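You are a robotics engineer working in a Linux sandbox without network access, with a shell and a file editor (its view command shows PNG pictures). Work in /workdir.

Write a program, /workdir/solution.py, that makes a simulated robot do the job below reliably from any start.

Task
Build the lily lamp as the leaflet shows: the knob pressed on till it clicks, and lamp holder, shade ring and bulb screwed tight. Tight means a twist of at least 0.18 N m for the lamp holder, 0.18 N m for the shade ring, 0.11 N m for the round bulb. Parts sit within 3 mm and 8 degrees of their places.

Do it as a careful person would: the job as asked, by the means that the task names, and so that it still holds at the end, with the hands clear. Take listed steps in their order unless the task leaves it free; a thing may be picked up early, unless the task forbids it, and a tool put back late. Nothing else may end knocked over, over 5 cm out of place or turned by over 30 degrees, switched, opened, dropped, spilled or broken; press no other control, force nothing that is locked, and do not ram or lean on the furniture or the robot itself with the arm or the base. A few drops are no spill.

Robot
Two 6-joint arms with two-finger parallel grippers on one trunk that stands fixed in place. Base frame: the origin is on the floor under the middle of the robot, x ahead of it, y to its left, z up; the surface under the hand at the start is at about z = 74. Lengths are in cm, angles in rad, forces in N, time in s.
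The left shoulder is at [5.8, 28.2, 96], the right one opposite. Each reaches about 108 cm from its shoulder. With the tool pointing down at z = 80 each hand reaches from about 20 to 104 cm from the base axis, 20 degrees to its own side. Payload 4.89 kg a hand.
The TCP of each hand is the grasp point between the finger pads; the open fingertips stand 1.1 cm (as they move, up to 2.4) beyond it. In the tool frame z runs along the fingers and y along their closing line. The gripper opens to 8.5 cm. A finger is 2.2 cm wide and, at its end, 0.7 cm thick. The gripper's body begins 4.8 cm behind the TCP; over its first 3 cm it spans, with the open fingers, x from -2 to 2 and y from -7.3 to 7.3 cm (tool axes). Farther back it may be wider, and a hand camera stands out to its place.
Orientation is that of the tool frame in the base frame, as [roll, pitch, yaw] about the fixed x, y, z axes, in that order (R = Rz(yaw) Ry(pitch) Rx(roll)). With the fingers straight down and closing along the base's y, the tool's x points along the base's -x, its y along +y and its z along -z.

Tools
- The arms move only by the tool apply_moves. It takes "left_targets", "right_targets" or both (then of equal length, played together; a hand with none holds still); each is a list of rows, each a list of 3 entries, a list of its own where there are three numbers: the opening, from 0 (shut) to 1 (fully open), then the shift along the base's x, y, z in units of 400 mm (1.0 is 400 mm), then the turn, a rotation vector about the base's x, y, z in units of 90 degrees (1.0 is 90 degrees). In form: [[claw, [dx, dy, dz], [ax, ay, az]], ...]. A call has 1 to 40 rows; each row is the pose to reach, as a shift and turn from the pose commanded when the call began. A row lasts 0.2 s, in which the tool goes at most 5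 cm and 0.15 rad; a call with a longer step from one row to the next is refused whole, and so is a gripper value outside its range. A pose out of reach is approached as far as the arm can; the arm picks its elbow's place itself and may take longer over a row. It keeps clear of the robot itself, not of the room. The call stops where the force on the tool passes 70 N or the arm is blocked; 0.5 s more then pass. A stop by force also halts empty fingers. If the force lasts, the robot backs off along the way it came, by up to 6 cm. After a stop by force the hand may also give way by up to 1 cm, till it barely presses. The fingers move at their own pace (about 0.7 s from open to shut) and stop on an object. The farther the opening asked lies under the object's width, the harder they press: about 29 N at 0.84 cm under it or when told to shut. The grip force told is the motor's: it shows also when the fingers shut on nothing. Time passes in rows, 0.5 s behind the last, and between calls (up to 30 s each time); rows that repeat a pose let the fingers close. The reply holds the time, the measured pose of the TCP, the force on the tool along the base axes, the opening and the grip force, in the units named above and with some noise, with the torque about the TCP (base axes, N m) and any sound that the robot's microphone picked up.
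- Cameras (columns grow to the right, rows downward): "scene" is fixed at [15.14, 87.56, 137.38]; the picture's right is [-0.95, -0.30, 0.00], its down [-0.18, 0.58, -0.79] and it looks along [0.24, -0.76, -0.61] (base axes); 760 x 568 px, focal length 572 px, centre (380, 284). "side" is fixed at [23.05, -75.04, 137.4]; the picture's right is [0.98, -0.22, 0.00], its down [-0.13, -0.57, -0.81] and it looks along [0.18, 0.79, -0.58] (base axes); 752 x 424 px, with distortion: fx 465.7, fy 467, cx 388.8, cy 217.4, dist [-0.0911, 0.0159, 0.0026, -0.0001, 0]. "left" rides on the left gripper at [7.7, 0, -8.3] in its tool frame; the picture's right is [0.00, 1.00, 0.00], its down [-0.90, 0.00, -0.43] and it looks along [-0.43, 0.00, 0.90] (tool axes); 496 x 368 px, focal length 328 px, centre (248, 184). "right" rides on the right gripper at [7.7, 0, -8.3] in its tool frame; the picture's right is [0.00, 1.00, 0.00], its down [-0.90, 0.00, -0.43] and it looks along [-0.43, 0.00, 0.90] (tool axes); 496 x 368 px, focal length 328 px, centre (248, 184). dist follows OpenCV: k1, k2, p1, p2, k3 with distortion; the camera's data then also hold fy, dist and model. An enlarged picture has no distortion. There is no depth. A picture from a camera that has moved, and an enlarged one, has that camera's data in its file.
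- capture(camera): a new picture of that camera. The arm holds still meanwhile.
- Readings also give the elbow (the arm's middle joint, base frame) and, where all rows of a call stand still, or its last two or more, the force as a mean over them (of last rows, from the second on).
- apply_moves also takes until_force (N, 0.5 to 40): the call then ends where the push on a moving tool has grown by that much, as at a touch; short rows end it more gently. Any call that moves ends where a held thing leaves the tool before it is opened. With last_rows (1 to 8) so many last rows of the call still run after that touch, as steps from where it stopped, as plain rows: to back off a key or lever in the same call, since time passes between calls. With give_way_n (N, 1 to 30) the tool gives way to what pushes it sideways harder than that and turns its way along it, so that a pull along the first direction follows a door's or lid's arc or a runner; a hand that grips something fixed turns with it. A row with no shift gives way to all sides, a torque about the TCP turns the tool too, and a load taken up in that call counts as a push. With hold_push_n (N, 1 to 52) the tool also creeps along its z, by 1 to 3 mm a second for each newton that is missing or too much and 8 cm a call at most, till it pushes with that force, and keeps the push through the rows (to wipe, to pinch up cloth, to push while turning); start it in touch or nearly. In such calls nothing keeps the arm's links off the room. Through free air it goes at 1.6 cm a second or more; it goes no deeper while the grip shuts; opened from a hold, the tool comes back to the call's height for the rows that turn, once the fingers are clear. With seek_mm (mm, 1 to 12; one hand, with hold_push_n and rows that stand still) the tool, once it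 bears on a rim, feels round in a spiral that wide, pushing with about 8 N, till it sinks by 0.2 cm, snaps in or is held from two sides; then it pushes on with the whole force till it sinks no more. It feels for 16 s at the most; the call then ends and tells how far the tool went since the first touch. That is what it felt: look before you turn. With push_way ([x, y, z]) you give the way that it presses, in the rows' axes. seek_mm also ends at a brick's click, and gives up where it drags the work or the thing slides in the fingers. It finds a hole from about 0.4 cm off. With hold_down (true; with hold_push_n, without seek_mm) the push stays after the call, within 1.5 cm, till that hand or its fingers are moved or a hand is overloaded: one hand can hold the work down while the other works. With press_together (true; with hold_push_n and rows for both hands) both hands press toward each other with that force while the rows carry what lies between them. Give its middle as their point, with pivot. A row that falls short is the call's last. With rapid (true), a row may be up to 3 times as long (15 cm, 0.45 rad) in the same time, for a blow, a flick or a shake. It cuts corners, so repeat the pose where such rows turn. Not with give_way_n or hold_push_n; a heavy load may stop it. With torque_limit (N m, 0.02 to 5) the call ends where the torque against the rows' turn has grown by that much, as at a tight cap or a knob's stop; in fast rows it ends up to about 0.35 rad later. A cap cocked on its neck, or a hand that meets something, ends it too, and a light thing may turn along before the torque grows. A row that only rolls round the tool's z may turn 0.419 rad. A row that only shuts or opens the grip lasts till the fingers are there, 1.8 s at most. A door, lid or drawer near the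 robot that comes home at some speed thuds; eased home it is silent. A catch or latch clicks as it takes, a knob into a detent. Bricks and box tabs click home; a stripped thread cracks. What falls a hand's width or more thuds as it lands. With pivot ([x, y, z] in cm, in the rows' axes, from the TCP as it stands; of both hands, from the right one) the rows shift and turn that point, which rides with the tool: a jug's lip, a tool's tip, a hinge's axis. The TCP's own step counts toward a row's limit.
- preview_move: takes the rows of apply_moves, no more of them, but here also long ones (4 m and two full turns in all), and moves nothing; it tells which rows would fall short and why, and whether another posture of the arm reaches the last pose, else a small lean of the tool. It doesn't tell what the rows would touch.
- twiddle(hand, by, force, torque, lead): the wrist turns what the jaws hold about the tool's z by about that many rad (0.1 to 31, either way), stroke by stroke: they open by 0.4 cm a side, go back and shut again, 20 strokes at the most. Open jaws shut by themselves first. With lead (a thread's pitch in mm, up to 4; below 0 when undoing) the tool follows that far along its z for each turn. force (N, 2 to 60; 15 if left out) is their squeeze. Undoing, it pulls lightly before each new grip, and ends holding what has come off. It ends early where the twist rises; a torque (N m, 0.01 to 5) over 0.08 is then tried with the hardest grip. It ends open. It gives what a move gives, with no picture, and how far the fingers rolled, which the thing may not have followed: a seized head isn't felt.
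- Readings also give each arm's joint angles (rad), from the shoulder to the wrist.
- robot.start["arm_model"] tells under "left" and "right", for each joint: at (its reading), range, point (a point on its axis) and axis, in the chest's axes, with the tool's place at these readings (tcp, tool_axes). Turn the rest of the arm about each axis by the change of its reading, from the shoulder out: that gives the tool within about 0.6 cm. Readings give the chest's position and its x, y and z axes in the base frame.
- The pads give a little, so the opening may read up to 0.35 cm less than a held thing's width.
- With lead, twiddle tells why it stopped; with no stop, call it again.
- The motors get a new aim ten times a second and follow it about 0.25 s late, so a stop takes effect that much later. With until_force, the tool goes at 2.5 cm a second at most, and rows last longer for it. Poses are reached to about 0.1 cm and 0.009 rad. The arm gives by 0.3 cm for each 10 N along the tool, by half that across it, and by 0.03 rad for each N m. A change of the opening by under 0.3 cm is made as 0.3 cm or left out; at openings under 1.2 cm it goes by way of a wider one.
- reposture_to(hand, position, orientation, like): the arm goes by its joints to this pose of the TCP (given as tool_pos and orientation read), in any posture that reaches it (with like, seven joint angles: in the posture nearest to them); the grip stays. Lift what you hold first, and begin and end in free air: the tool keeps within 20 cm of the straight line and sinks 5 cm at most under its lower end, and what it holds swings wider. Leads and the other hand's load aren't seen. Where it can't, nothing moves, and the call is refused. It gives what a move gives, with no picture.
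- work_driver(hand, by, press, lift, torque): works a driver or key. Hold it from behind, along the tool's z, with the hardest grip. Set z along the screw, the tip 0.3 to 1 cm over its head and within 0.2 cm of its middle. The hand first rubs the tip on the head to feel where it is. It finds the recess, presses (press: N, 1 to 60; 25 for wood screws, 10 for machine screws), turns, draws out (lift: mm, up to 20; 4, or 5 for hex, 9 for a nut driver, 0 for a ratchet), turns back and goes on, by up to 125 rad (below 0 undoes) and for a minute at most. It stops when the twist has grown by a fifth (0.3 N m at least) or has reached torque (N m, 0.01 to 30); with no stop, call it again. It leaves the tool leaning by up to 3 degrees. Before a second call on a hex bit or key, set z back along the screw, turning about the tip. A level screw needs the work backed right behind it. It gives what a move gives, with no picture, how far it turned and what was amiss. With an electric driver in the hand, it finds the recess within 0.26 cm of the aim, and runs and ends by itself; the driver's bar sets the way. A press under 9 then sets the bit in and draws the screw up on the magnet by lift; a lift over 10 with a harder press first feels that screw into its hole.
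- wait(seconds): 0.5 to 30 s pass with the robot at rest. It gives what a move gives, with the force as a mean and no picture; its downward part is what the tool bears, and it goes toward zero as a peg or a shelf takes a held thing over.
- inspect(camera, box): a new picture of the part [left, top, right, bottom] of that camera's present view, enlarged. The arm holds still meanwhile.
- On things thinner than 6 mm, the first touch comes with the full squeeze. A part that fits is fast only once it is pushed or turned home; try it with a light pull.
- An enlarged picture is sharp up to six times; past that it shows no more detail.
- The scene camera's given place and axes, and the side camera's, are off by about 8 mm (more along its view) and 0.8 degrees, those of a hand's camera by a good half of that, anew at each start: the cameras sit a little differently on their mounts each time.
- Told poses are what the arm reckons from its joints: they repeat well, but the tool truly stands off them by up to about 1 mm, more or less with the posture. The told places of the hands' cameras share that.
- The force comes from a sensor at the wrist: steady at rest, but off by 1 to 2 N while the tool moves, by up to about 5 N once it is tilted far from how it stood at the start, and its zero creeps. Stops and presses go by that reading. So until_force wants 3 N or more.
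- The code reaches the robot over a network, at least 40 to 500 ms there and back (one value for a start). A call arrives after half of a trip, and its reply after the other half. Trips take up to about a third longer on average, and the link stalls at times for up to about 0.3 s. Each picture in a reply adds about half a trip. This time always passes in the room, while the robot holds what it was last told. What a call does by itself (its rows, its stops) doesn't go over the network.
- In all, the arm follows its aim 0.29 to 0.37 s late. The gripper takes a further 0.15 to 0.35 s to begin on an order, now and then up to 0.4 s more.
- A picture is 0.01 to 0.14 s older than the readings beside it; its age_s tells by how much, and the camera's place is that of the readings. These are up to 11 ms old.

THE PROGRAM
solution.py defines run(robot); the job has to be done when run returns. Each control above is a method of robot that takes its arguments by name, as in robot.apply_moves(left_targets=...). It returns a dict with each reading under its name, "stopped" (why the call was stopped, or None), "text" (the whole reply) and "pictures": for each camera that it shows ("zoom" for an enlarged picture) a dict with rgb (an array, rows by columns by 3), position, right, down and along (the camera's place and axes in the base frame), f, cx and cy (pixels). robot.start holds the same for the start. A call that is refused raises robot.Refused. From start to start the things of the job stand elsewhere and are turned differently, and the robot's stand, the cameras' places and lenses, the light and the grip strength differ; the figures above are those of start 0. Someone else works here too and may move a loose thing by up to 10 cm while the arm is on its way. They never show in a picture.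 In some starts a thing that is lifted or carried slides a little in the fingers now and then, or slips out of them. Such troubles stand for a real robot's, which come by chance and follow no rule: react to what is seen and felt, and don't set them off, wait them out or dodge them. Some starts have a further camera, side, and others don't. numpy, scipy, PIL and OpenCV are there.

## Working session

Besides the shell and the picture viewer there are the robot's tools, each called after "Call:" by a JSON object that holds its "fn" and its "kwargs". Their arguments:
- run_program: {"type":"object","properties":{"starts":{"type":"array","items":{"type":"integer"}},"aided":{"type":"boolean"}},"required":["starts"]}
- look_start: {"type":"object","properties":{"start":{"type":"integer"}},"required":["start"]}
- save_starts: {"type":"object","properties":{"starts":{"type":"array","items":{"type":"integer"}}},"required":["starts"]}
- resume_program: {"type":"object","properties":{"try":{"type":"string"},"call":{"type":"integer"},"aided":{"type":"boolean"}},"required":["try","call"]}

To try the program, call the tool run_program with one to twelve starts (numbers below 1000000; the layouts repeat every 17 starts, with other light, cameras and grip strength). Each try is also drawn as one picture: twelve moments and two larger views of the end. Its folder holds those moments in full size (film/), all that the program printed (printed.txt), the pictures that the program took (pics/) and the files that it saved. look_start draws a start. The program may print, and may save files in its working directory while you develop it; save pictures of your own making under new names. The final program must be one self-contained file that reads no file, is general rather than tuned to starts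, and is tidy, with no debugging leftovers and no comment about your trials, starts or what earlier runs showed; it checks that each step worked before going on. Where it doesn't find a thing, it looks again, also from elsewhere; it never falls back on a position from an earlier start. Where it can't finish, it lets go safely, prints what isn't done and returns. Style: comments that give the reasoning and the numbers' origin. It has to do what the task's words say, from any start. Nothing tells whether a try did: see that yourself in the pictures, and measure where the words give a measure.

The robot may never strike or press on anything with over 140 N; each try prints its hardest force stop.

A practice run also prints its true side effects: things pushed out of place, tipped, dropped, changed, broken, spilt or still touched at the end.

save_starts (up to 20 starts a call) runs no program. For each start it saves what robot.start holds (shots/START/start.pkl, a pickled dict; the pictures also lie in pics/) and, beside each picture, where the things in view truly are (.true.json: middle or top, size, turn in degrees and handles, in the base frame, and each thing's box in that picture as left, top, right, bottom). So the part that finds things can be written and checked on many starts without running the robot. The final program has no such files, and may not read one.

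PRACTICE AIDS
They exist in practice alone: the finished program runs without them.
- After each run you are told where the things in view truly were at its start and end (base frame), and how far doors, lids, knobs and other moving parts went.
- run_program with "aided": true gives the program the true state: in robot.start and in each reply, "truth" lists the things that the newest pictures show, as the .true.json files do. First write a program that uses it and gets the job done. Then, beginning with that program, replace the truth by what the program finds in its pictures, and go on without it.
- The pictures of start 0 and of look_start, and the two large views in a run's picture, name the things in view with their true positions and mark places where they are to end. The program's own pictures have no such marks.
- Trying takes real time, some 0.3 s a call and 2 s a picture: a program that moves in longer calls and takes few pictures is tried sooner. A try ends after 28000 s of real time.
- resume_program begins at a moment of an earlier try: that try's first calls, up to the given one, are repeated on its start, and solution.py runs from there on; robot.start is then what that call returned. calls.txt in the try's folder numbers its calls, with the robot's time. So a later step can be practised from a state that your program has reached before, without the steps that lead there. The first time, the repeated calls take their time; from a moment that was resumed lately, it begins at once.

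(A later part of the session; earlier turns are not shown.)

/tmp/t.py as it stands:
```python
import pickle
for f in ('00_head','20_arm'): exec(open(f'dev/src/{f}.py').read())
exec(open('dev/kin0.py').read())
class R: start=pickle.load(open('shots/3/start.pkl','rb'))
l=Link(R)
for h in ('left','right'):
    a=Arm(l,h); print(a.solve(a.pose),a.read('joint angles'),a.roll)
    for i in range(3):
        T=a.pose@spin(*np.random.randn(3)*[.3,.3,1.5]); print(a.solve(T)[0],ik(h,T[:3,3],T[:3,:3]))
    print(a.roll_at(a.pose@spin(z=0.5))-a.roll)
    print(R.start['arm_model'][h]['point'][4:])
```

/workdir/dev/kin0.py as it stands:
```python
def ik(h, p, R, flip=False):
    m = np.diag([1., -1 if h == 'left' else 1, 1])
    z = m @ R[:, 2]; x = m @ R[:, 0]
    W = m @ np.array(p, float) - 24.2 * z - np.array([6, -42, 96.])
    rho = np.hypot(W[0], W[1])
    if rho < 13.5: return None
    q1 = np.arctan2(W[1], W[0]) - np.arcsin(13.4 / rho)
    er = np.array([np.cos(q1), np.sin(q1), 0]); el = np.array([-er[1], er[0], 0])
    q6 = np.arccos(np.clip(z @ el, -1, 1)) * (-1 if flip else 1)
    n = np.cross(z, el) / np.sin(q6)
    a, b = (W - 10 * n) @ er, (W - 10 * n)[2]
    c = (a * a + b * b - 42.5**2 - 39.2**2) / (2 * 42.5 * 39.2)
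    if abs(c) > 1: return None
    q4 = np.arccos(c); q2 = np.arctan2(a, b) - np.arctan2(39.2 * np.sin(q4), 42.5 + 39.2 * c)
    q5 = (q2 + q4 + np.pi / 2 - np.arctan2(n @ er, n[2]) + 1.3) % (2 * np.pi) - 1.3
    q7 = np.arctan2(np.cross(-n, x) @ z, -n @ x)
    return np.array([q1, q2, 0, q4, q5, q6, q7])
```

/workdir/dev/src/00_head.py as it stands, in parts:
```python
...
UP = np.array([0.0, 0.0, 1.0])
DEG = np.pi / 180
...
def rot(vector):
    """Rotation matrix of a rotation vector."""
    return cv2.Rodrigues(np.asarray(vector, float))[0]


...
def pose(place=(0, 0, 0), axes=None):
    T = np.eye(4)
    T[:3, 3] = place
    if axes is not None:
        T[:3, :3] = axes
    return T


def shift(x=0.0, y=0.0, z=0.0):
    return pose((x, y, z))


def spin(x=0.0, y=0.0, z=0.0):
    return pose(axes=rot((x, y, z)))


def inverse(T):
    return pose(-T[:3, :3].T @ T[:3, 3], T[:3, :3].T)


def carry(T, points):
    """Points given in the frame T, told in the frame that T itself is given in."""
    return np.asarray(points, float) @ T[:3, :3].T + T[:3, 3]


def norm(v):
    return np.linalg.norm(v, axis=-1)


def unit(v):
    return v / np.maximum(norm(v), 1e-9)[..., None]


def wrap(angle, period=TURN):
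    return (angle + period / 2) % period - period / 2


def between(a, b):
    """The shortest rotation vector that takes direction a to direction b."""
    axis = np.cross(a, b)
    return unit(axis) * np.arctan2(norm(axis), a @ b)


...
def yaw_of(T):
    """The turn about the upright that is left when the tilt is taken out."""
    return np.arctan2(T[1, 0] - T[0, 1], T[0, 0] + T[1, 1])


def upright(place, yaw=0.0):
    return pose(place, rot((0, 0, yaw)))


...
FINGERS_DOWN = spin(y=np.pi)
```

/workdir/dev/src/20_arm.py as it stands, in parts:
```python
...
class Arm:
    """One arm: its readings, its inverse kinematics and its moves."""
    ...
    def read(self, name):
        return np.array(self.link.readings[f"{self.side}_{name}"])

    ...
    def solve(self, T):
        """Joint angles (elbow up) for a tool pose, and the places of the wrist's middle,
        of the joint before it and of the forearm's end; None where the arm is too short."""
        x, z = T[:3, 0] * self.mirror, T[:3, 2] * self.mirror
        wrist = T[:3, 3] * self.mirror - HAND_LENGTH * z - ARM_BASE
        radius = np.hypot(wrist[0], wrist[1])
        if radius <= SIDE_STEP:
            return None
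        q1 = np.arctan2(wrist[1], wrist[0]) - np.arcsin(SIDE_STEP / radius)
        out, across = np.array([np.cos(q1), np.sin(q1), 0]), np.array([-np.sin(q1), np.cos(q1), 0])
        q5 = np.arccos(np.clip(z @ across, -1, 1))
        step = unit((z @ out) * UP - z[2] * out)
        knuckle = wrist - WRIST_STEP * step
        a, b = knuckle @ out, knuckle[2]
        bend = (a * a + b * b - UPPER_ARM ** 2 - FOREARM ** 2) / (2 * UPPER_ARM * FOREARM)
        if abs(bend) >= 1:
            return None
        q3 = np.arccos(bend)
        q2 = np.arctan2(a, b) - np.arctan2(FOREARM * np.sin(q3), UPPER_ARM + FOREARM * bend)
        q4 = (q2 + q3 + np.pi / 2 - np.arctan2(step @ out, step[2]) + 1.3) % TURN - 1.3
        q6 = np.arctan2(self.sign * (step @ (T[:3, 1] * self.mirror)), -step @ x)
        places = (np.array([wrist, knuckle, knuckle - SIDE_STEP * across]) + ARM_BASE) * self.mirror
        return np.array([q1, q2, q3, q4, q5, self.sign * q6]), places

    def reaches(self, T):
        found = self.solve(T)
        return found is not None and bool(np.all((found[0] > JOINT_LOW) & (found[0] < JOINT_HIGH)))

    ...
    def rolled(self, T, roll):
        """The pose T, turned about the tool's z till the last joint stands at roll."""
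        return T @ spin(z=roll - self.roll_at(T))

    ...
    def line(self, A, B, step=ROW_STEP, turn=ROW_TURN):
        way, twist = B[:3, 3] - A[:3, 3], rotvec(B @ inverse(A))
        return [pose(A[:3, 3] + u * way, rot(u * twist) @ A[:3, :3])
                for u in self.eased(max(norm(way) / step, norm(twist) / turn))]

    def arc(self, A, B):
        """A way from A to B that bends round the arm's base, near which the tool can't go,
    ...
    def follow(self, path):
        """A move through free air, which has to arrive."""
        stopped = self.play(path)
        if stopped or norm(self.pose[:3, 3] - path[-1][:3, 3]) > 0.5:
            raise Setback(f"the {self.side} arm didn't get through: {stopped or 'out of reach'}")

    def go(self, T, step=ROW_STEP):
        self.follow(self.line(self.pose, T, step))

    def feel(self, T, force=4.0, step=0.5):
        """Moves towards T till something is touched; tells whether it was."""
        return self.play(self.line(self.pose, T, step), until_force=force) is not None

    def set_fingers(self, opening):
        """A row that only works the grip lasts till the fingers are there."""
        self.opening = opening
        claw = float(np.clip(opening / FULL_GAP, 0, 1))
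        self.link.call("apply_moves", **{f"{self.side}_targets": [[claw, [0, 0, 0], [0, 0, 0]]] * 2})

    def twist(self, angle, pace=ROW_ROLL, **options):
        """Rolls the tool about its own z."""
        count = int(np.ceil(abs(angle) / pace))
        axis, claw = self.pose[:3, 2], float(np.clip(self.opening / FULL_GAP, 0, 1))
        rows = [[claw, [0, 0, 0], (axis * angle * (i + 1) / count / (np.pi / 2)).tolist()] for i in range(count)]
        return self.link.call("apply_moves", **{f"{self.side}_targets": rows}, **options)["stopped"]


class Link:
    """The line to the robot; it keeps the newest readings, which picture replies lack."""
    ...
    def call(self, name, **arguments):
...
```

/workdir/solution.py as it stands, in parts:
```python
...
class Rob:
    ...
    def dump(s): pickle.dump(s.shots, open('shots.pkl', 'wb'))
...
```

```bash
cd /workdir && python3 - <<'E'
s=open('dev/src/20_arm.py').read()
s=s.replace("q6 = np.arctan2(self.sign * (step @ (T[:3, 1] * self.mirror)), -step @ x)","q6 = np.arctan2(step @ y, -step @ x)")
s=s.replace("x, z = T[:3, 0] * self.mirror, T[:3, 2] * self.mirror","x, y, z = T[:3, :3].T * self.mirror")
s=s.replace("q5, self.sign * q6]","q5, q6]")
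open('dev/src/20_arm.py','w').write(s)
E
python3 /tmp/t.py | head -4
cat > dev/x1h.py <<'E'
np.set_printoptions(precision=3, suppress=True, linewidth=200)
def tipof(g): return np.interp(g,[0,1.2,2.2,3.2,4.2,5.5,8.5],[2.39,2.43,2.41,2.33,2.21,2.0,1.1])
def D(p,yaw=0,lean=0): return upright(p,yaw*DEG)@spin(y=-lean*DEG)@FINGERS_DOWN
def show(a,tag):
    print(tag,'t',a.link.readings['t'],'p',a.pose[:3,3],'roll %.2f'%a.roll,'F',a.read('contact_force'),'M',a.read('moment'),'gap',a.gap,a.link.sounds); a.link.sounds=[]
def tr(l,*names):
    r=l.call('capture',camera='scene')
    o=[(t['name'][:9],t['centre'],t['yaw'],t['tilt']) for t in r['truth'] if any(n in t['name'] for n in names) and 'lily' not in t['name']]
    print('   ',o); return o
def travel(a,T,z=106):
    A=a.pose; A2=A.copy(); A2[2,3]=max(z,A[2,3]); B=T.copy(); B[2,3]=max(z,T[2,3])
    a.follow(a.line(A,A2)+a.arc(A2,B)+a.line(B,T))
def park(a): travel(a,D([45,-50*a.sign,112]))
def screw(a,w,name,centre,goal,strokes=9,limit=0.1,push=4):
    for i in range(strokes):
        if i or a.opening>0:
            a.set_fingers(w+0.8); a.twist(-2.9-a.roll)
            T=a.pose; T=pose([*centre,T[2,3]],rot(between(T[:3,2],-UP))@T[:3,:3]); a.go(T); a.set_fingers(0)
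        st=a.twist(2.9-a.roll,hold_push_n=push,torque_limit=limit); show(a,'turn '+str(st)[:60])
        tr(a.link,name,'whorl')
        if st: break
    ramp(a,goal); tr(a.link,'foot','leaf','calyx','whorl',name)
def ramp(a,goal,n=30,d=0.04):
    o=[]
    for k in range(n):
        a.twist(d); o.append((round(float(a.roll),3),float(a.read('moment')[2]),*a.link.sounds)); a.link.sounds=[]
        if -a.read('moment')[2]>goal: break
    print('ramp',o)
def zoom(l,cam,at,half):
    c=l.call('capture',camera=cam)['pictures'][cam]; q=np.array(at)-c['position']; z=q@c['along']; f=c['f']; u=c['cx']+f*(q@c['right'])/z; v=c['cy']+f*(q@c['down'])/z; H,W=c['rgb'].shape[:2]
    a=f*half/z; b=a*W/H
    l.call('inspect',camera=cam,box=[int(max(0,u-b)),int(max(0,v-a)),int(min(W,u+b)),int(min(H,v+a))])
E
cat > dev/x1.py <<'E'
def run(robot):
    l=Link(robot); L=Arm(l,'left'); R=Arm(l,'right'); F=np.array([58.5,0.5])
    show(L,'start')
    screw(L,2.65,'holder',F,0.3)
    L.set_fingers(3.5); show(L,'open'); L.go(shift(z=8)@L.pose)
    for a,xy,yaw,goal,seat,n in ((L,[61,31.5],-90,-90,89.8,'large'),(R,[63,-18.5],-90,-60,90.8,'medium'),(R,[46.0,-40.3],128,-90,91.8,'small')):
        if n=='medium': park(L)
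        if n=='small':
            o=[t for t in l.call('capture',camera='scene')['truth'] if 'small' in t['name']]
            if o: xy=o[0]['centre'][:2]; print(xy)
        yaw=wrap(yaw,60); goal=wrap(goal,60)
        a.opening=4.9; travel(a,D([*xy,79],yaw)); a.feel(D([*xy,77.2],yaw),3); show(a,n+' touch'); a.set_fingers(0); show(a,'grip'); off=a.pose[2,3]-74.9
        travel(a,D([*F,94.5+off],goal)); a.go(D([*F,94.5+off],goal)); show(a,'hover')
        t=a.feel(D([*F,seat-0.4+off],goal),4); show(a,f'put {t} bottom {a.pose[2,3]-off:.2f}')
        a.set_fingers(4.9); a.go(shift(z=10)@a.pose); tr(l,'whorl','foot')
    park(R); a=L; xy=[46.4,14.5]
    a.opening=5; travel(a,D([*xy,79],90)); a.feel(D([*xy,74.9+0.3+2.21],90),3); a.set_fingers(0); show(a,'ring grip'); off=a.pose[2,3]-74.9
    T=a.rolled(D([*F,94.5+off]),-2.9); travel(a,T); a.go(T)
    t=a.feel(shift(z=-2)@T,4,step=0.2); show(a,f'put {t} bottom {a.pose[2,3]-off:.2f}')
    screw(a,4.15,'ring',F,0.3,strokes=12)
    a.set_fingers(5); show(a,'open'); a.go(shift(z=10)@a.pose); park(a); tr(l,'whorl','foot','bulb','ring'); zoom(l,'scene',[*F,92],10)
E
cat dev/src/00_head.py dev/src/20_arm.py dev/x1h.py dev/x1.py > solution.py
```

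```text
(array([ 0.02481973,  0.30235381,  1.40876564,  1.7091622 ,  1.56915141,
       -0.02641237]), array([[ 67.11833846,  27.07861924, 131.06992091],
       [ 57.12143755,  27.3267906 , 131.08949331],
       [ 57.45398782,  40.72266349, 131.08949331]])) [0.024 0.302 0.    1.41  1.71  1.569 0.026] -0.026
```

Call:
{"fn": "resume_program", "kwargs": {"try": "runs/010_start9", "call": 128, "aided": true}}

```text
start 9: the program ran to its end; ended at 527 s after 138 calls; force stops 0; side effects: none; picture: runs/013_start9/film.png
truly, at the start (base frame, cm): lamp foot middle [59.0, 0.0, 82.4], turned -90.0 degrees; stem sleeve middle [35.4, 9.6, 75.1], turned 95.0 degrees; stem leaf middle [42.3, 35.8, 76.2], turned 24.0 degrees; stem sleeve middle [37.1, -5.1, 75.4], turned -164.0 degrees; stem leaf middle [41.0, 22.2, 76.2], turned 164.0 degrees; stem sleeve middle [46.2, -3.2, 76.3], turned -5.0 degrees; green star calyx middle [66.5, 13.0, 75.5], turned -90.0 degrees; large petal whorl middle [61.0, 31.5, 76.8], turned -90.0 degrees; medium petal whorl middle [63.0, -18.5, 77.1], turned -90.0 degrees; small petal whorl middle [45.9, -39.8, 77.3], turned 128.0 degrees; lamp holder middle [45.6, 3.2, 77.3], turned -158.0 degrees; shade ring middle [46.4, 14.5, 75.5], turned -80.0 degrees; round bulb middle [50.7, -21.0, 76.5], turned -13.0 degrees; dimmer knob middle [49.4, 20.8, 75.7], turned 21.0 degrees; red lead middle [66.7, -54.5, 74.3]; lamp work board middle [56.0, 0.0, 75.2], turned -90.0 degrees
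truly, at the end (base frame, cm): lamp foot middle [58.6, 0.5, 82.4], turned -142.0 degrees; stem sleeve middle [58.6, 0.5, 86.5], turned -70.0 degrees; stem leaf middle [60.5, 4.0, 81.2], turned 61.0 degrees; stem sleeve middle [58.6, 0.5, 82.5], turned 52.0 degrees; stem leaf middle [56.2, -2.9, 85.2], turned -125.0 degrees; stem sleeve middle [58.5, 0.5, 78.5], turned -153.0 degrees; green star calyx middle [58.1, 0.2, 88.5], turned -144.0 degrees; large petal whorl middle [58.6, 0.5, 91.5], turned -134.0 degrees; medium petal whorl middle [58.5, 0.4, 93.1], turned -105.0 degrees; small petal whorl middle [58.6, 0.4, 94.5], turned 45.0 degrees; lamp holder middle [58.6, 0.5, 91.5], turned 8.0 degrees; shade ring middle [58.6, 0.5, 93.9], turned -37.0 degrees; round bulb middle [50.4, -21.4, 76.5], turned -63.0 degrees; dimmer knob middle [54.3, 0.5, 77.9], turned -31.0 degrees; red lead middle [66.7, -54.5, 74.3]
rue bottom 93.97 t 449.3 p [58.49  0.49 96.54] roll -2.90 F [ 0.1 -0.7  0.8] M [0.09 0.05 0.  ] gap 4.11 []
turn None t 453.4 p [58.61  0.48 96.22] roll 2.91 F [ 3.5 -1.   1.4] M [-0.15 -0.03  0.01] gap 4.08 []
    [('large pet', [58.5, 0.6, 91.6], -92.0, 0), ('medium pe', [58.5, 0.5, 93.1], -61.0, 0), ('small pet', [58.6, 0.5, 94.5], 91.0, 0), ('shade rin', [58.5, 0.5, 94.2], 4.0, 0)]
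turn None t 467.7 p [58.5   0.48 95.9 ] roll 2.90 F [ 0.  -0.2  3.2] M [0.22 0.01 0.  ] gap 4.05 []
    [('large pet', [58.4, 0.6, 91.6], -92.0, 0), ('medium pe', [58.5, 0.5, 93.1], -61.0, 0), ('small pet', [58.5, 0.5, 94.5], 91.0, 0), ('shade rin', [58.5, 0.5, 94.1], 32.0, 0)]
turn None t 480.5 p [58.5   0.51 95.6 ] roll 2.90 F [0.1 0.4 4.4] M [-0.06  0.11  0.01] gap 4.08 []
    [('large pet', [58.4, 0.6, 91.6], -92.0, 0), ('medium pe', [58.5, 0.5, 93.1], -61.0, 0), ('small pet', [58.5, 0.5, 94.5], 91.0, 0), ('shade rin', [58.5, 0.5, 93.9], 59.0, 0)]
turn stopped in row 4 (left hand): the torque grew by the amount  t 490.3 p [58.56  0.51 95.43] roll -2.30 F [0.4 2.6 3.4] M [-0.09 -0.39 -0.05] gap 4.05 []
    [('large pet', [58.5, 0.5, 91.5], -82.0, 0), ('medium pe', [58.5, 0.5, 93.1], -51.0, 0), ('small pet', [58.6, 0.5, 94.5], 101.0, 0), ('shade rin', [58.5, 0.5, 93.9], 31.0, 0)]
ramp [(-2.295, 0.29), (-2.255, 0.35), (-2.218, 0.28), (-2.175, 0.3), (-2.135, 0.25), (-2.094, 0.28), (-2.058, 0.38), (-2.012, 0.27), (-1.976, 0.28), (-1.937, 0.37), (-1.897, 0.33), (-1.855, 0.23), (-1.813, 0.26), (-1.773, 0.17), (-1.742, 0.35), (-1.698, 0.36), (-1.655, 0.28), (-1.62, 0.36), (-1.576, 0.35), (-1.538, 0.39), (-1.496, 0.37), (-1.461, 0.3), (-1.417, 0.34), (-1.377, 0.21), (-1.337, 0.32), (-1.299, 0.32), (-1.255, 0.25), (-1.22, 0.34), (-1.175, 0.18), (-1.141, 0.35)]
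    [('lamp foot', [58.6, 0.5, 82.4], -142.0, 0), ('stem leaf', [60.5, 4.0, 81.2], 61.0, 0), ('stem leaf', [56.2, -2.9, 85.2], -125.0, 0), ('green sta', [58.1, 0.2, 88.5], -144.0, 0), ('large pet', [58.6, 0.5, 91.5], -134.0, 0), ('medium pe', [58.5, 0.4, 93.1], -105.0, 0), ('small pet', [58.6, 0.4, 94.5], 45.0, 0), ('shade rin', [58.6, 0.5, 93.9], -37.0, 0)]
open t 520.4 p [58.55  0.46 95.43] roll -1.13 F [-0.2 -0.4 -0.1] M [ 0.02 -0.02 -0.02] gap 4.95 []
    [('lamp foot', [58.6, 0.5, 82.4], -142.0, 0), ('large pet', [58.6, 0.5, 91.5], -134.0, 0), ('medium pe', [58.5, 0.4, 93.1], -105.0, 0), ('small pet', [58.6, 0.4, 94.5], 45.0, 0), ('shade rin', [58.6, 0.5, 93.9], -37.0, 0), ('round bul', [50.4, -21.4, 76.5], -63.0, 71)]
```

```bash
cd /workdir && head -c 5500 runs/013_start9/printed.txt; grep -n "" runs/013_start9/calls.txt | sed -n '1,3p;130,200p' | cut -c1-140
```

```text
start t 311.1 p [58.5   0.45 94.91] roll 2.68 F [-0.6 -0.4  0.5] M [ 0.04 -0.06  0.  ] gap 3.96 []
turn None t 322.8 p [58.42  0.51 94.81] roll 2.90 F [-3.1 -0.1  2.7] M [-0.05 -0.09  0.05] gap 2.67 []
    [('large pet', [60.7, 31.7, 76.8], -90.0, 0), ('medium pe', [62.8, -18.2, 77.1], -90.0, 0), ('small pet', [45.7, -39.3, 77.3], 128.0, 0), ('lamp hold', [58.5, 0.5, 91.5], 138.0, 0)]
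turn stopped in row 3 (left hand): the torque grew by the amount  t 332.4 p [58.52  0.47 94.67] roll -2.15 F [-0.6  0.2  0.3] M [ 0.01 -0.08 -0.18] gap 2.67 []
    [('large pet', [60.7, 31.7, 76.8], -90.0, 0), ('medium pe', [62.8, -18.2, 77.1], -90.0, 0), ('small pet', [45.7, -39.3, 77.3], 128.0, 0), ('lamp hold', [58.5, 0.5, 91.5], 95.0, 0)]
ramp [(-2.124, 0.2), (-2.084, 0.18), (-2.046, 0.22), (-2.005, 0.23), (-1.967, 0.25), (-1.932, 0.3), (-1.894, 0.34), (-1.852, 0.38), (-1.813, 0.34), (-1.768, 0.33), (-1.731, 0.28), (-1.689, 0.24), (-1.649, 0.24), (-1.611, 0.25), (-1.574, 0.37), (-1.536, 0.42), (-1.494, 0.44), (-1.452, 0.45), (-1.412, 0.45), (-1.375, 0.4), (-1.333, 0.42), (-1.293, 0.42), (-1.255, 0.4), (-1.206, 0.25), (-1.175, 0.39), (-1.133, 0.41), (-1.087, 0.22), (-1.056, 0.42), (-1.014, 0.35), (-0.97, 0.34)]
    [('lamp foot', [58.6, 0.5, 82.4], -107.0, 0), ('stem leaf', [58.0, 4.5, 81.2], 97.0, 0), ('stem leaf', [58.6, -3.6, 85.2], -89.0, 0), ('green sta', [58.4, 0.0, 88.5], -108.0, 0), ('large pet', [60.7, 31.7, 76.8], -90.0, 0), ('medium pe', [62.8, -18.2, 77.1], -90.0, 0), ('small pet', [45.7, -39.3, 77.3], 128.0, 0), ('lamp hold', [58.6, 0.5, 91.5], 48.0, 0)]
open t 362.4 p [58.56  0.45 94.66] roll -0.96 F [ 0.  -0.6  1. ] M [ 0.05  0.01 -0.03] gap 3.51 []
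large touch t 370.1 p [61.05 31.52 77.56] roll 0.58 F [ 0.2 -0.1  0.2] M [-0.02  0.   -0.01] gap 4.92 []
grip t 372.4 p [60.96 31.5  77.67] roll 0.58 F [-0.3  0.7  2.6] M [-0.07  0.07 -0.02] gap 4.08 []
hover t 378.3 p [58.43  0.52 97.26] roll 0.05 F [-0.1  0.  -0.1] M [-0.04 -0.01 -0.02] gap 4.08 []
put True bottom 93.86 t 379.7 p [58.41  0.56 96.63] roll 0.05 F [-0.8 -0.1 -0.1] M [-0.02 -0.1  -0.01] gap 4.08 []
    [('lamp foot', [58.5, 0.4, 82.4], -107.0, 0), ('large pet', [57.5, 1.0, 94.8], -93.0, 36), ('medium pe', [62.8, -18.2, 77.1], -90.0, 0), ('small pet', [45.7, -39.3, 77.3], 128.0, 0)]
medium touch t 394.1 p [ 63.01 -18.52  77.58] roll 0.69 F [ 0.7 -0.2  1.6] M [0.03 0.09 0.03] gap 4.92 []
grip t 395.8 p [ 63.   -18.53  77.63] roll 0.69 F [ 0.1 -0.4  3.1] M [0.02 0.12 0.03] gap 4.08 []
hover t 401.1 p [58.57  0.51 97.22] roll 0.48 F [0.3 0.  0. ] M [-0.01  0.06  0.01] gap 4.08 []
put True bottom 93.89 t 402.5 p [58.53  0.52 96.62] roll 0.48 F [ 0.2 -0.5  0.2] M [0.08 0.03 0.01] gap 4.08 []
    [('lamp foot', [58.5, 0.4, 82.4], -107.0, 0), ('large pet', [58.6, 0.4, 91.6], -92.0, 0), ('medium pe', [58.5, 0.4, 93.1], -63.0, 0), ('small pet', [45.7, -39.3, 77.3], 128.0, 0)]
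[45.7, -39.3]
small touch t 413.1 p [ 45.69 -39.24  77.55] roll -0.42 F [ 0.9 -0.2  1.8] M [0.04 0.07 0.  ] gap 4.89 []
grip t 415.4 p [ 45.7  -39.25  77.63] roll -0.42 F [-0.1 -0.4  3.6] M [ 0.06  0.05 -0.01] gap 4.08 []
hover t 422.2 p [58.48  0.52 97.24] roll 1.00 F [0.4 0.  0.5] M [0.01 0.07 0.01] gap 4.08 []
put True bottom 92.08 t 424.4 p [58.54  0.47 94.81] roll 1.00 F [ 0.2 -0.6  1.4] M [0.09 0.03 0.02] gap 4.08 []
    [('lamp foot', [58.5, 0.4, 82.4], -107.0, 0), ('large pet', [58.6, 0.4, 91.6], -92.0, 0), ('medium pe', [58.5, 0.4, 93.1], -63.0, 0), ('small pet', [58.5, 0.5, 94.5], 91.0, 0)]
ring grip t 441.9 p [46.44 14.54 77.47] roll -1.89 F [-0.1 -0.1  2.9] M [0.05 0.01 0.  ] gap 4.11 []
put True bottom 93.97 t 449.3 p [58.49  0.49 96.54] roll -2.90 F [ 0.1 -0.7  0.8] M [0.09 0.05 0.  ] gap 4.11 []
turn None t 453.4 p [58.61  0.48 96.22] roll 2.91 F [ 3.5 -1.   1.4] M [-0.15 -0.03  0.01] gap 4.08 []
    [('large pet', [58.5, 0.6, 91.6], -92.0, 0), ('medium pe', [58.5, 0.5, 93.1], -61.0, 0), ('small pet', [58.6, 0.5, 94.5], 91.0, 0), ('shade rin', [58.5, 0.5, 94.2], 4.0, 0)]
turn None t 467.7 p [58.5   0.48 95.9 ] roll 2.90 F [ 0.  -0.2  3.2] M [0.22 0.01 0.  ] gap 4.05 []
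    [('large pet', [58.4, 0.6, 91.6], -92.0, 0), ('medium pe', [58.5, 0.5, 93.1], -61.0, 0), ('small pet', [58.5, 0.5, 94.5], 91.0, 0), ('shade rin', [58.5, 0.5, 94.1], 32.0, 0)]
turn None t 480.5 p [58.5   0.51 95.6 ] roll 2.90 F [0.1 0.4 4.4] M [-0.06  0.11  0.01] gap 4.08 []
    [('large pet', [58.4, 0.6, 91.6], -92.0, 0), ('medium pe', [58.5, 0.5, 93.1], -61.0, 0), ('small pet', [58.5, 0.5, 94.5], 91.0, 0), ('shade rin', [58.5, 0.5, 93.9], 59.0, 0)]
turn stopped in row 4 (left hand): the torque grew by the amount  t 490.3 p [58.56  0.51 95.43] roll -2.30 F [0.4 2.6 3.4] M [-0.09 -0.39 -0.05] gap 4.05 []
    [('large pet', [58.5, 0.5, 91.5], -82.0, 0), ('medium pe', [58.5, 0.5, 93.1], -51.0, 0), ('small pet', [58.6, 0.5, 94.5], 101.0, 0), ('shade rin', [58.5, 0.5, 93.9], 31.0, 0)]
ramp [(-2.295, 0.29), (-2.255, 0.35), (-2.218, 0.28), (-2.175, 0.3), (-2.135, 0.25), (-2.094, 0.28), (-2.058, 0.38), (-2.012, 0.27), (-1.976, 0.28), (-1.937, 0.37), (-1.897, 0.33), (-1.855, 0.23), (-1.813, 0.26), (-1.773, 0.17), (-1.742, 0.35), (-1.698, 0.36), (-1.655, 0.28), (-1.62, 0.36), (-1.576, 0.35), (-1.538, 0.39), (-1.496, 0.37), (-1.461, 0.3), (-1.417, 0.34), (-1.377, 0.21), (-1.337, 0.32), (-1.299, 0.32), (-1.255, 0.25), (-1.22, 0.34), (-1.175, 0.18), (-1.141, 0.35)]
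    [('lamp foot', [58.6, 0.5, 82.4], -142.0, 0), ('stem leaf', [60.5, 4.0, 81.2], 61.0, 0), ('stem leaf', [56.2, -2.9, 85.2], -125.0, 0), ('gre1:1 1.3 s apply_moves
2:2 2.5 s apply_moves
3:3 6.8 s apply_moves
130:130 316.1 s apply_moves
131:131 317.2 s apply_moves
132:132 318.8 s apply_moves
133:133 322.8 s apply_moves
134:134 322.9 s capture
135:135 324.4 s apply_moves
136:136 328.1 s apply_moves
137:137 329.2 s apply_moves
138:138 330.9 s apply_moves
139:139 332.4 s apply_moves
140:140 332.5 s capture
141:141 333.5 s apply_moves
142:142 334.4 s apply_moves
143:143 335.4 s apply_moves
144:144 336.3 s apply_moves
145:145 337.2 s apply_moves
146:146 338.2 s apply_moves
147:147 339.1 s apply_moves
148:148 340.0 s apply_moves
149:149 341.0 s apply_moves
150:150 341.9 s apply_moves
151:151 342.9 s apply_moves
152:152 343.8 s apply_moves
153:153 344.7 s apply_moves
154:154 345.7 s apply_moves
155:155 346.6 s apply_moves
156:156 347.5 s apply_moves
157:157 348.5 s apply_moves
158:158 349.4 s apply_moves
159:159 350.3 s apply_moves
160:160 351.3 s apply_moves
161:161 352.2 s apply_moves
162:162 353.1 s apply_moves
163:163 354.1 s apply_moves
164:164 355.0 s apply_moves
165:165 355.9 s apply_moves
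166:166 356.9 s apply_moves
167:167 357.8 s apply_moves
168:168 358.8 s apply_moves
169:169 359.7 s apply_moves
170:170 360.6 s apply_moves
171:171 360.7 s capture
172:172 362.4 s apply_moves
173:173 363.7 s apply_moves
174:174 368.2 s apply_moves
175:175 370.1 s apply_moves
176:176 372.4 s apply_moves
177:177 377.2 s apply_moves
178:178 378.3 s apply_moves
179:179 379.7 s apply_moves
180:180 381.2 s apply_moves
181:181 382.8 s apply_moves
182:182 382.9 s capture
183:183 387.7 s apply_moves
184:184 392.3 s apply_moves
185:185 394.1 s apply_moves
186:186 395.8 s apply_moves
187:187 399.9 s apply_moves
188:188 401.1 s apply_moves
189:189 402.5 s apply_moves
190:190 404.0 s apply_moves
191:191 405.5 s apply_moves
192:192 405.6 s capture
193:193 405.8 s capture
194:194 411.2 s apply_moves
195:195 413.1 s apply_moves
196:196 415.4 s apply_moves
197:197 421.0 s apply_moves
198:198 422.2 s apply_moves
199:199 424.4 s apply_moves
200:200 426.0 s apply_moves
```

View /workdir/runs/013_start9/film.png

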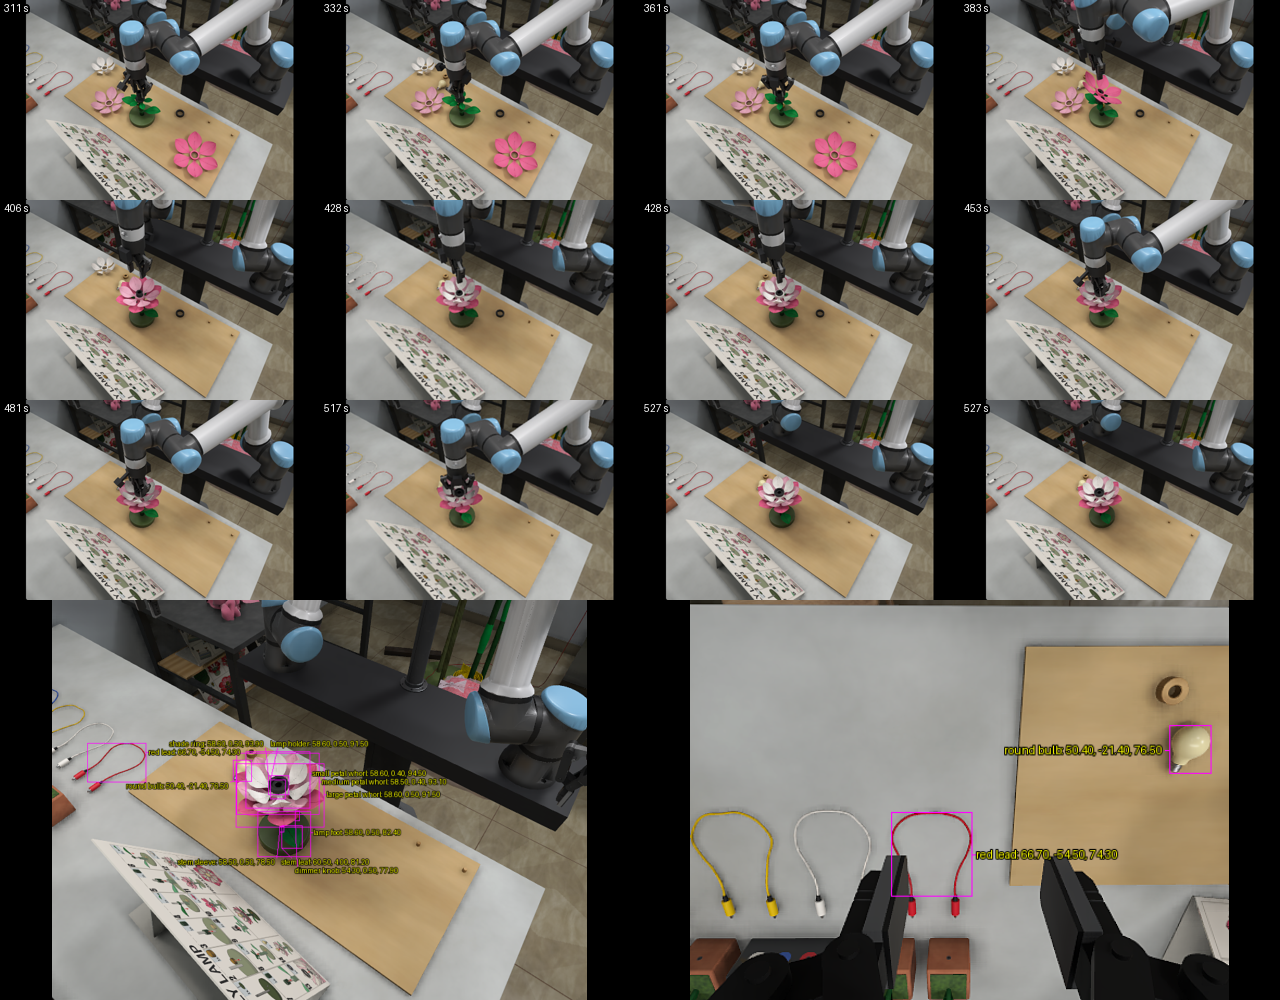

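```bash
cd /workdir
cat > dev/x2.py <<'E'
import pickle
CAMP=np.array([7.7,0,-8.3]); CAMR=np.array([[0,-0.903,-0.43],[1,0,0],[0,-0.43,0.903]])
def view_pose(at,dist,yaw,lean,px=(248,130)):
    T=D([0,0,0],yaw,lean); ray=CAMR@unit(np.array([(px[0]-248)/328,(px[1]-184)/328,1]))
    T[:3,3]=np.array(at)-T[:3,:3]@(CAMP+dist*ray); return T
def run(robot):
    l=Link(robot); L=Arm(l,'left'); R=Arm(l,'right'); shots=[]; truth={}
    def snap(a,tag,at=None,half=None):
        if at is None: r=l.call('capture',camera=a.side); pic=r['pictures'][a.side]
        else:
            q=CAMR.T@(carry(inverse(a.pose),at)-CAMP); u=248+328*q[0]/q[2]; v=184+328*q[1]/q[2]; h=328*half/q[2]; w=h*496/368
            r=l.call('inspect',camera=a.side,box=[int(max(0,u-w)),int(max(0,v-h)),int(min(496,u+w)),int(min(368,v+h))]); pic=r['pictures']['zoom']
        shots.append(dict(tag=tag,side=a.side,pic=pic,tool=a.pose,gap=a.gap,truth=r['truth'],t=l.readings['t']))
        for t in r['truth']:
            k=[k for k in truth if k[0]==t['name'] and norm(np.array(k[1])-t['centre'])<1.5]
            truth[k[0] if k else (t['name'],tuple(t['centre']))]=t
    def goto(a,T):
        A=a.pose; z=max(100,min(A[2,3],T[2,3])); travel(a,T,z)
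    for a in (L,R): goto(a,view_pose([56,-24*a.sign+4,75],66,90*a.sign,16,px=(248,135))); snap(a,'far')
    F=np.array([k[1] for k in truth if k[0]=='lamp foot'][0]); F[2]=75
    for a,ys in ((L,(38,20,2)),(R,(-34,-16))):
        for y in ys:
            goto(a,view_pose(F+[-7,y,0],42,90*a.sign,16)); snap(a,'survey')
        park(a)
    for a in (L,R):
        for roll,dist,lean,px in ((-2.4,27,0,(248,130)),(-0.8,36,0,(130,110)),(0.8,27,0,(330,130)),(2.4,36,0,(248,170)),(0,30,20,(248,130)),(0,30,-20,(248,130))):
            at=F+[0,0,6]; y=yaw_of(a.rolled(D(at+[0,0,20]),roll)@FINGERS_DOWN)/DEG
            T=view_pose(at,dist,y,lean,px)
            if a.reaches(T) and T[2,3]>97: goto(a,T); snap(a,'calib',at,8)
        for k,t in sorted(truth.items(),key=lambda kv:kv[0][1][1]*a.sign):
            n=t['name']; c=np.array(t['centre'])
            if not any(w in n for w in ('stem','whorl','holder','calyx','shade ring','bulb','knob')) or (c[1]>F[1]+3)!=(a is L): continue
            half=max(t['size'])/2+1.5; dist=max(24,half*3)
            for yaw in (0,90*a.sign,-90*a.sign,180):
                Ts=[view_pose(c,dist,yaw+np.random.uniform(-20,20),lean) for lean in (16,-14)]
                if all(a.reaches(T) for T in Ts) and all(T[0,3]<F[0]+8 or T[2,3]>100 for T in Ts):
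                    for T in Ts:
                        T[2,3]=max(T[2,3],95 if norm(T[:2,3]-F[:2])<14 else 0)
                        try: travel(a,T,96); snap(a,'close '+n,c,half)
                        except Setback as e: print(e)
                    break
            else: print('no view',n,c)
        park(a)
    pickle.dump(dict(shots=shots,truth=list(truth.values())),open('data.pkl','wb'))
E
cat dev/src/00_head.py dev/src/20_arm.py dev/x1h.py dev/x2.py > solution.py
```

```text
(no output)
```

Call:
{"fn": "run_program", "kwargs": {"starts": [18,20,28], "aided": true}}

```text
start 18: the program ran to its end; ended at 195 s after 84 calls; force stops 0; side effects: none; picture: runs/014_start18/film.png
truly, at the start (base frame, cm): lamp foot middle [74.0, 5.0, 82.4], turned -90.0 degrees; stem sleeve middle [63.8, 31.9, 76.3], turned 55.0 degrees; stem leaf middle [58.1, 49.7, 74.8], turned 6.0 degrees; stem sleeve middle [50.6, 33.7, 75.1], turned 87.0 degrees; stem leaf middle [57.2, 25.4, 76.2], turned 167.0 degrees; stem sleeve middle [54.5, 14.5, 76.3], turned 77.0 degrees; green star calyx middle [81.5, 18.0, 75.5], turned -90.0 degrees; large petal whorl middle [76.0, 36.5, 76.8], turned -90.0 degrees; medium petal whorl middle [77.1, -12.2, 77.1], turned 87.0 degrees; small petal whorl middle [60.1, -33.2, 77.3], turned -77.0 degrees; lamp holder middle [62.6, 9.8, 77.3], turned -178.0 degrees; shade ring middle [59.9, 16.9, 75.5], turned 167.0 degrees; round bulb middle [63.5, -24.6, 76.5], turned 10.0 degrees; dimmer knob middle [56.3, 6.1, 75.7], turned 14.0 degrees; lamp work board middle [71.0, 5.0, 75.2], turned -90.0 degrees; red lead middle [81.7, -49.5, 74.3]
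truly, at the end (base frame, cm): lamp foot middle [74.0, 5.0, 82.4], turned -90.0 degrees; stem sleeve middle [63.8, 31.9, 76.3], turned 55.0 degrees; stem leaf middle [58.1, 49.7, 74.8], turned 6.0 degrees; stem sleeve middle [50.6, 33.7, 75.1], turned 87.0 degrees; stem leaf middle [57.2, 25.4, 76.2], turned 167.0 degrees; stem sleeve middle [54.5, 14.5, 76.3], turned 77.0 degrees; green star calyx middle [81.5, 18.0, 75.5], turned -90.0 degrees; large petal whorl middle [76.0, 36.5, 76.8], turned -90.0 degrees; medium petal whorl middle [77.1, -12.2, 77.1], turned 87.0 degrees; small petal whorl middle [60.1, -33.2, 77.3], turned -77.0 degrees; lamp holder middle [62.6, 9.8, 77.3], turned -178.0 degrees; shade ring middle [59.9, 16.9, 75.5], turned 167.0 degrees; round bulb middle [63.5, -24.6, 76.5], turned 10.0 degrees; dimmer knob middle [56.3, 6.1, 75.7], turned 14.0 degrees
no view green star calyx [81.5 18.  75.5]

start 20: the program ran to its end; ended at 200 s after 93 calls; force stops 0; side effects: none; picture: runs/014_start20/film.png
truly, at the start (base frame, cm): lamp foot middle [49.0, 10.0, 82.4], turned -90.0 degrees; stem sleeve middle [32.7, 14.6, 76.3], turned 13.0 degrees; stem leaf middle [33.9, 48.6, 76.2], turned -97.0 degrees; stem sleeve middle [39.6, 17.5, 76.3], turned 164.0 degrees; stem leaf middle [32.5, 34.4, 76.2], turned -90.0 degrees; stem sleeve middle [32.5, -6.8, 76.3], turned 171.0 degrees; green star calyx middle [56.5, 23.0, 75.5], turned -90.0 degrees; large petal whorl middle [51.0, 41.5, 76.8], turned -90.0 degrees; medium petal whorl middle [53.0, -8.5, 77.1], turned -90.0 degrees; small petal whorl middle [46.6, -28.1, 77.3], turned 50.0 degrees; lamp holder middle [36.2, -0.5, 77.3], turned 117.0 degrees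; shade ring middle [27.3, 6.1, 75.2], turned 48.0 degrees; round bulb middle [28.4, -25.6, 76.2], turned -166.0 degrees; dimmer knob middle [27.3, 30.9, 74.8], turned -30.0 degrees; lily lamp leaflet middle [78.0, 14.4, 87.3], turned -99.0 degrees; lamp work board middle [46.0, 10.0, 75.2], turned -90.0 degrees
truly, at the end (base frame, cm): lamp foot middle [49.0, 10.0, 82.4], turned -90.0 degrees; stem sleeve middle [32.7, 14.6, 76.3], turned 13.0 degrees; stem leaf middle [33.9, 48.6, 76.2], turned -97.0 degrees; stem sleeve middle [39.6, 17.5, 76.3], turned 164.0 degrees; stem leaf middle [32.5, 34.4, 76.2], turned -90.0 degrees; stem sleeve middle [32.5, -6.8, 76.3], turned 171.0 degrees; green star calyx middle [56.5, 23.0, 75.5], turned -90.0 degrees; large petal whorl middle [51.0, 41.5, 76.8], turned -90.0 degrees; medium petal whorl middle [53.0, -8.5, 77.1], turned -90.0 degrees; small petal whorl middle [46.6, -28.1, 77.3], turned 50.0 degrees; lamp holder middle [36.2, -0.5, 77.3], turned 117.0 degrees; shade ring middle [27.3, 6.1, 75.2], turned 48.0 degrees; round bulb middle [28.4, -25.6, 76.2], turned -166.0 degrees; dimmer knob middle [27.3, 30.9, 74.8], turned -30.0 degrees; red lead middle [56.7, -44.5, 74.3]; white lead middle [56.7, -59.5, 74.3]
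the left arm didn't get through: out of reach

start 28: the program ran to its end; ended at 194 s after 86 calls; force stops 0; side effects: none; picture: runs/014_start28/film.png
truly, at the start (base frame, cm): lamp foot middle [44.2, -0.1, 82.4], turned -3.0 degrees; stem sleeve middle [38.0, 9.6, 76.3], turned 134.0 degrees; stem leaf middle [31.5, 40.1, 76.2], turned 85.0 degrees; stem sleeve middle [40.5, -15.0, 76.3], turned -6.0 degrees; stem leaf middle [32.5, 24.5, 76.2], turned -90.0 degrees; stem sleeve middle [33.1, 5.1, 76.3], turned 162.0 degrees; green star calyx middle [56.5, 13.0, 75.5], turned -90.0 degrees; large petal whorl middle [51.0, 31.5, 76.8], turned -90.0 degrees; medium petal whorl middle [53.0, -18.5, 77.1], turned -90.0 degrees; small petal whorl middle [38.7, -36.4, 77.3], turned -13.0 degrees; lamp holder middle [28.8, -4.3, 77.3], turned 133.0 degrees; shade ring middle [29.0, -12.4, 75.5], turned 51.0 degrees; round bulb middle [51.1, -34.1, 76.5], turned -167.0 degrees; dimmer knob middle [27.4, 8.9, 75.2], turned 162.0 degrees; red lead middle [56.7, -54.5, 74.3]; red plug middle [67.6, -50.9, 74.7], turned -90.0 degrees
truly, at the end (base frame, cm): lamp foot middle [44.2, -0.1, 82.4], turned -3.0 degrees; stem sleeve middle [38.0, 9.6, 76.3], turned 134.0 degrees; stem leaf middle [31.5, 40.1, 76.2], turned 85.0 degrees; stem sleeve middle [40.5, -15.0, 76.3], turned -6.0 degrees; stem leaf middle [32.5, 24.5, 76.2], turned -90.0 degrees; stem sleeve middle [33.1, 5.1, 76.3], turned 162.0 degrees; green star calyx middle [56.5, 13.0, 75.5], turned -90.0 degrees; large petal whorl middle [51.0, 31.5, 76.8], turned -90.0 degrees; medium petal whorl middle [53.0, -18.5, 77.1], turned -90.0 degrees; small petal whorl middle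 [38.7, -36.4, 77.3], turned -13.0 degrees; lamp holder middle [28.8, -4.3, 77.3], turned 133.0 degrees; shade ring middle [29.0, -12.4, 75.5], turned 51.0 degrees; round bulb middle [51.1, -34.1, 76.5], turned -167.0 degrees; dimmer knob middle [27.4, 8.9, 75.2], turned 162.0 degrees; red lead middle [56.7, -54.5, 74.3]; red plug middle [67.6, -50.9, 74.7], turned -90.0 degrees
no view green star calyx [56.5 13.  75.5]
no view medium petal whorl [ 53.  -18.5  77.1]
```

```bash
cd /workdir && cat > dev/showdata.py <<'E'
import sys,pickle,cv2,numpy as np
def mont(ims,cols,out):
    h,w=ims[0].shape[:2]; ims=list(ims)+[np.zeros_like(ims[0])]*(-len(ims)%cols)
    cv2.imwrite(out,np.vstack([np.hstack(ims[i:i+cols]) for i in range(0,len(ims),cols)])[...,::-1])
if __name__=='__main__':
    ims=[]
    for f in sys.argv[3:]:
        d=pickle.load(open(f+'/data.pkl','rb')); ims+=[s['pic']['rgb'] for s in d['shots'] if any(k in s['tag'] for k in sys.argv[1].split(','))]
    mont(ims,int(sys.argv[2]),'v/a.png')
E
python3 dev/showdata.py far,survey,calib 4 runs/014_start18
```

```text
(no output)
```

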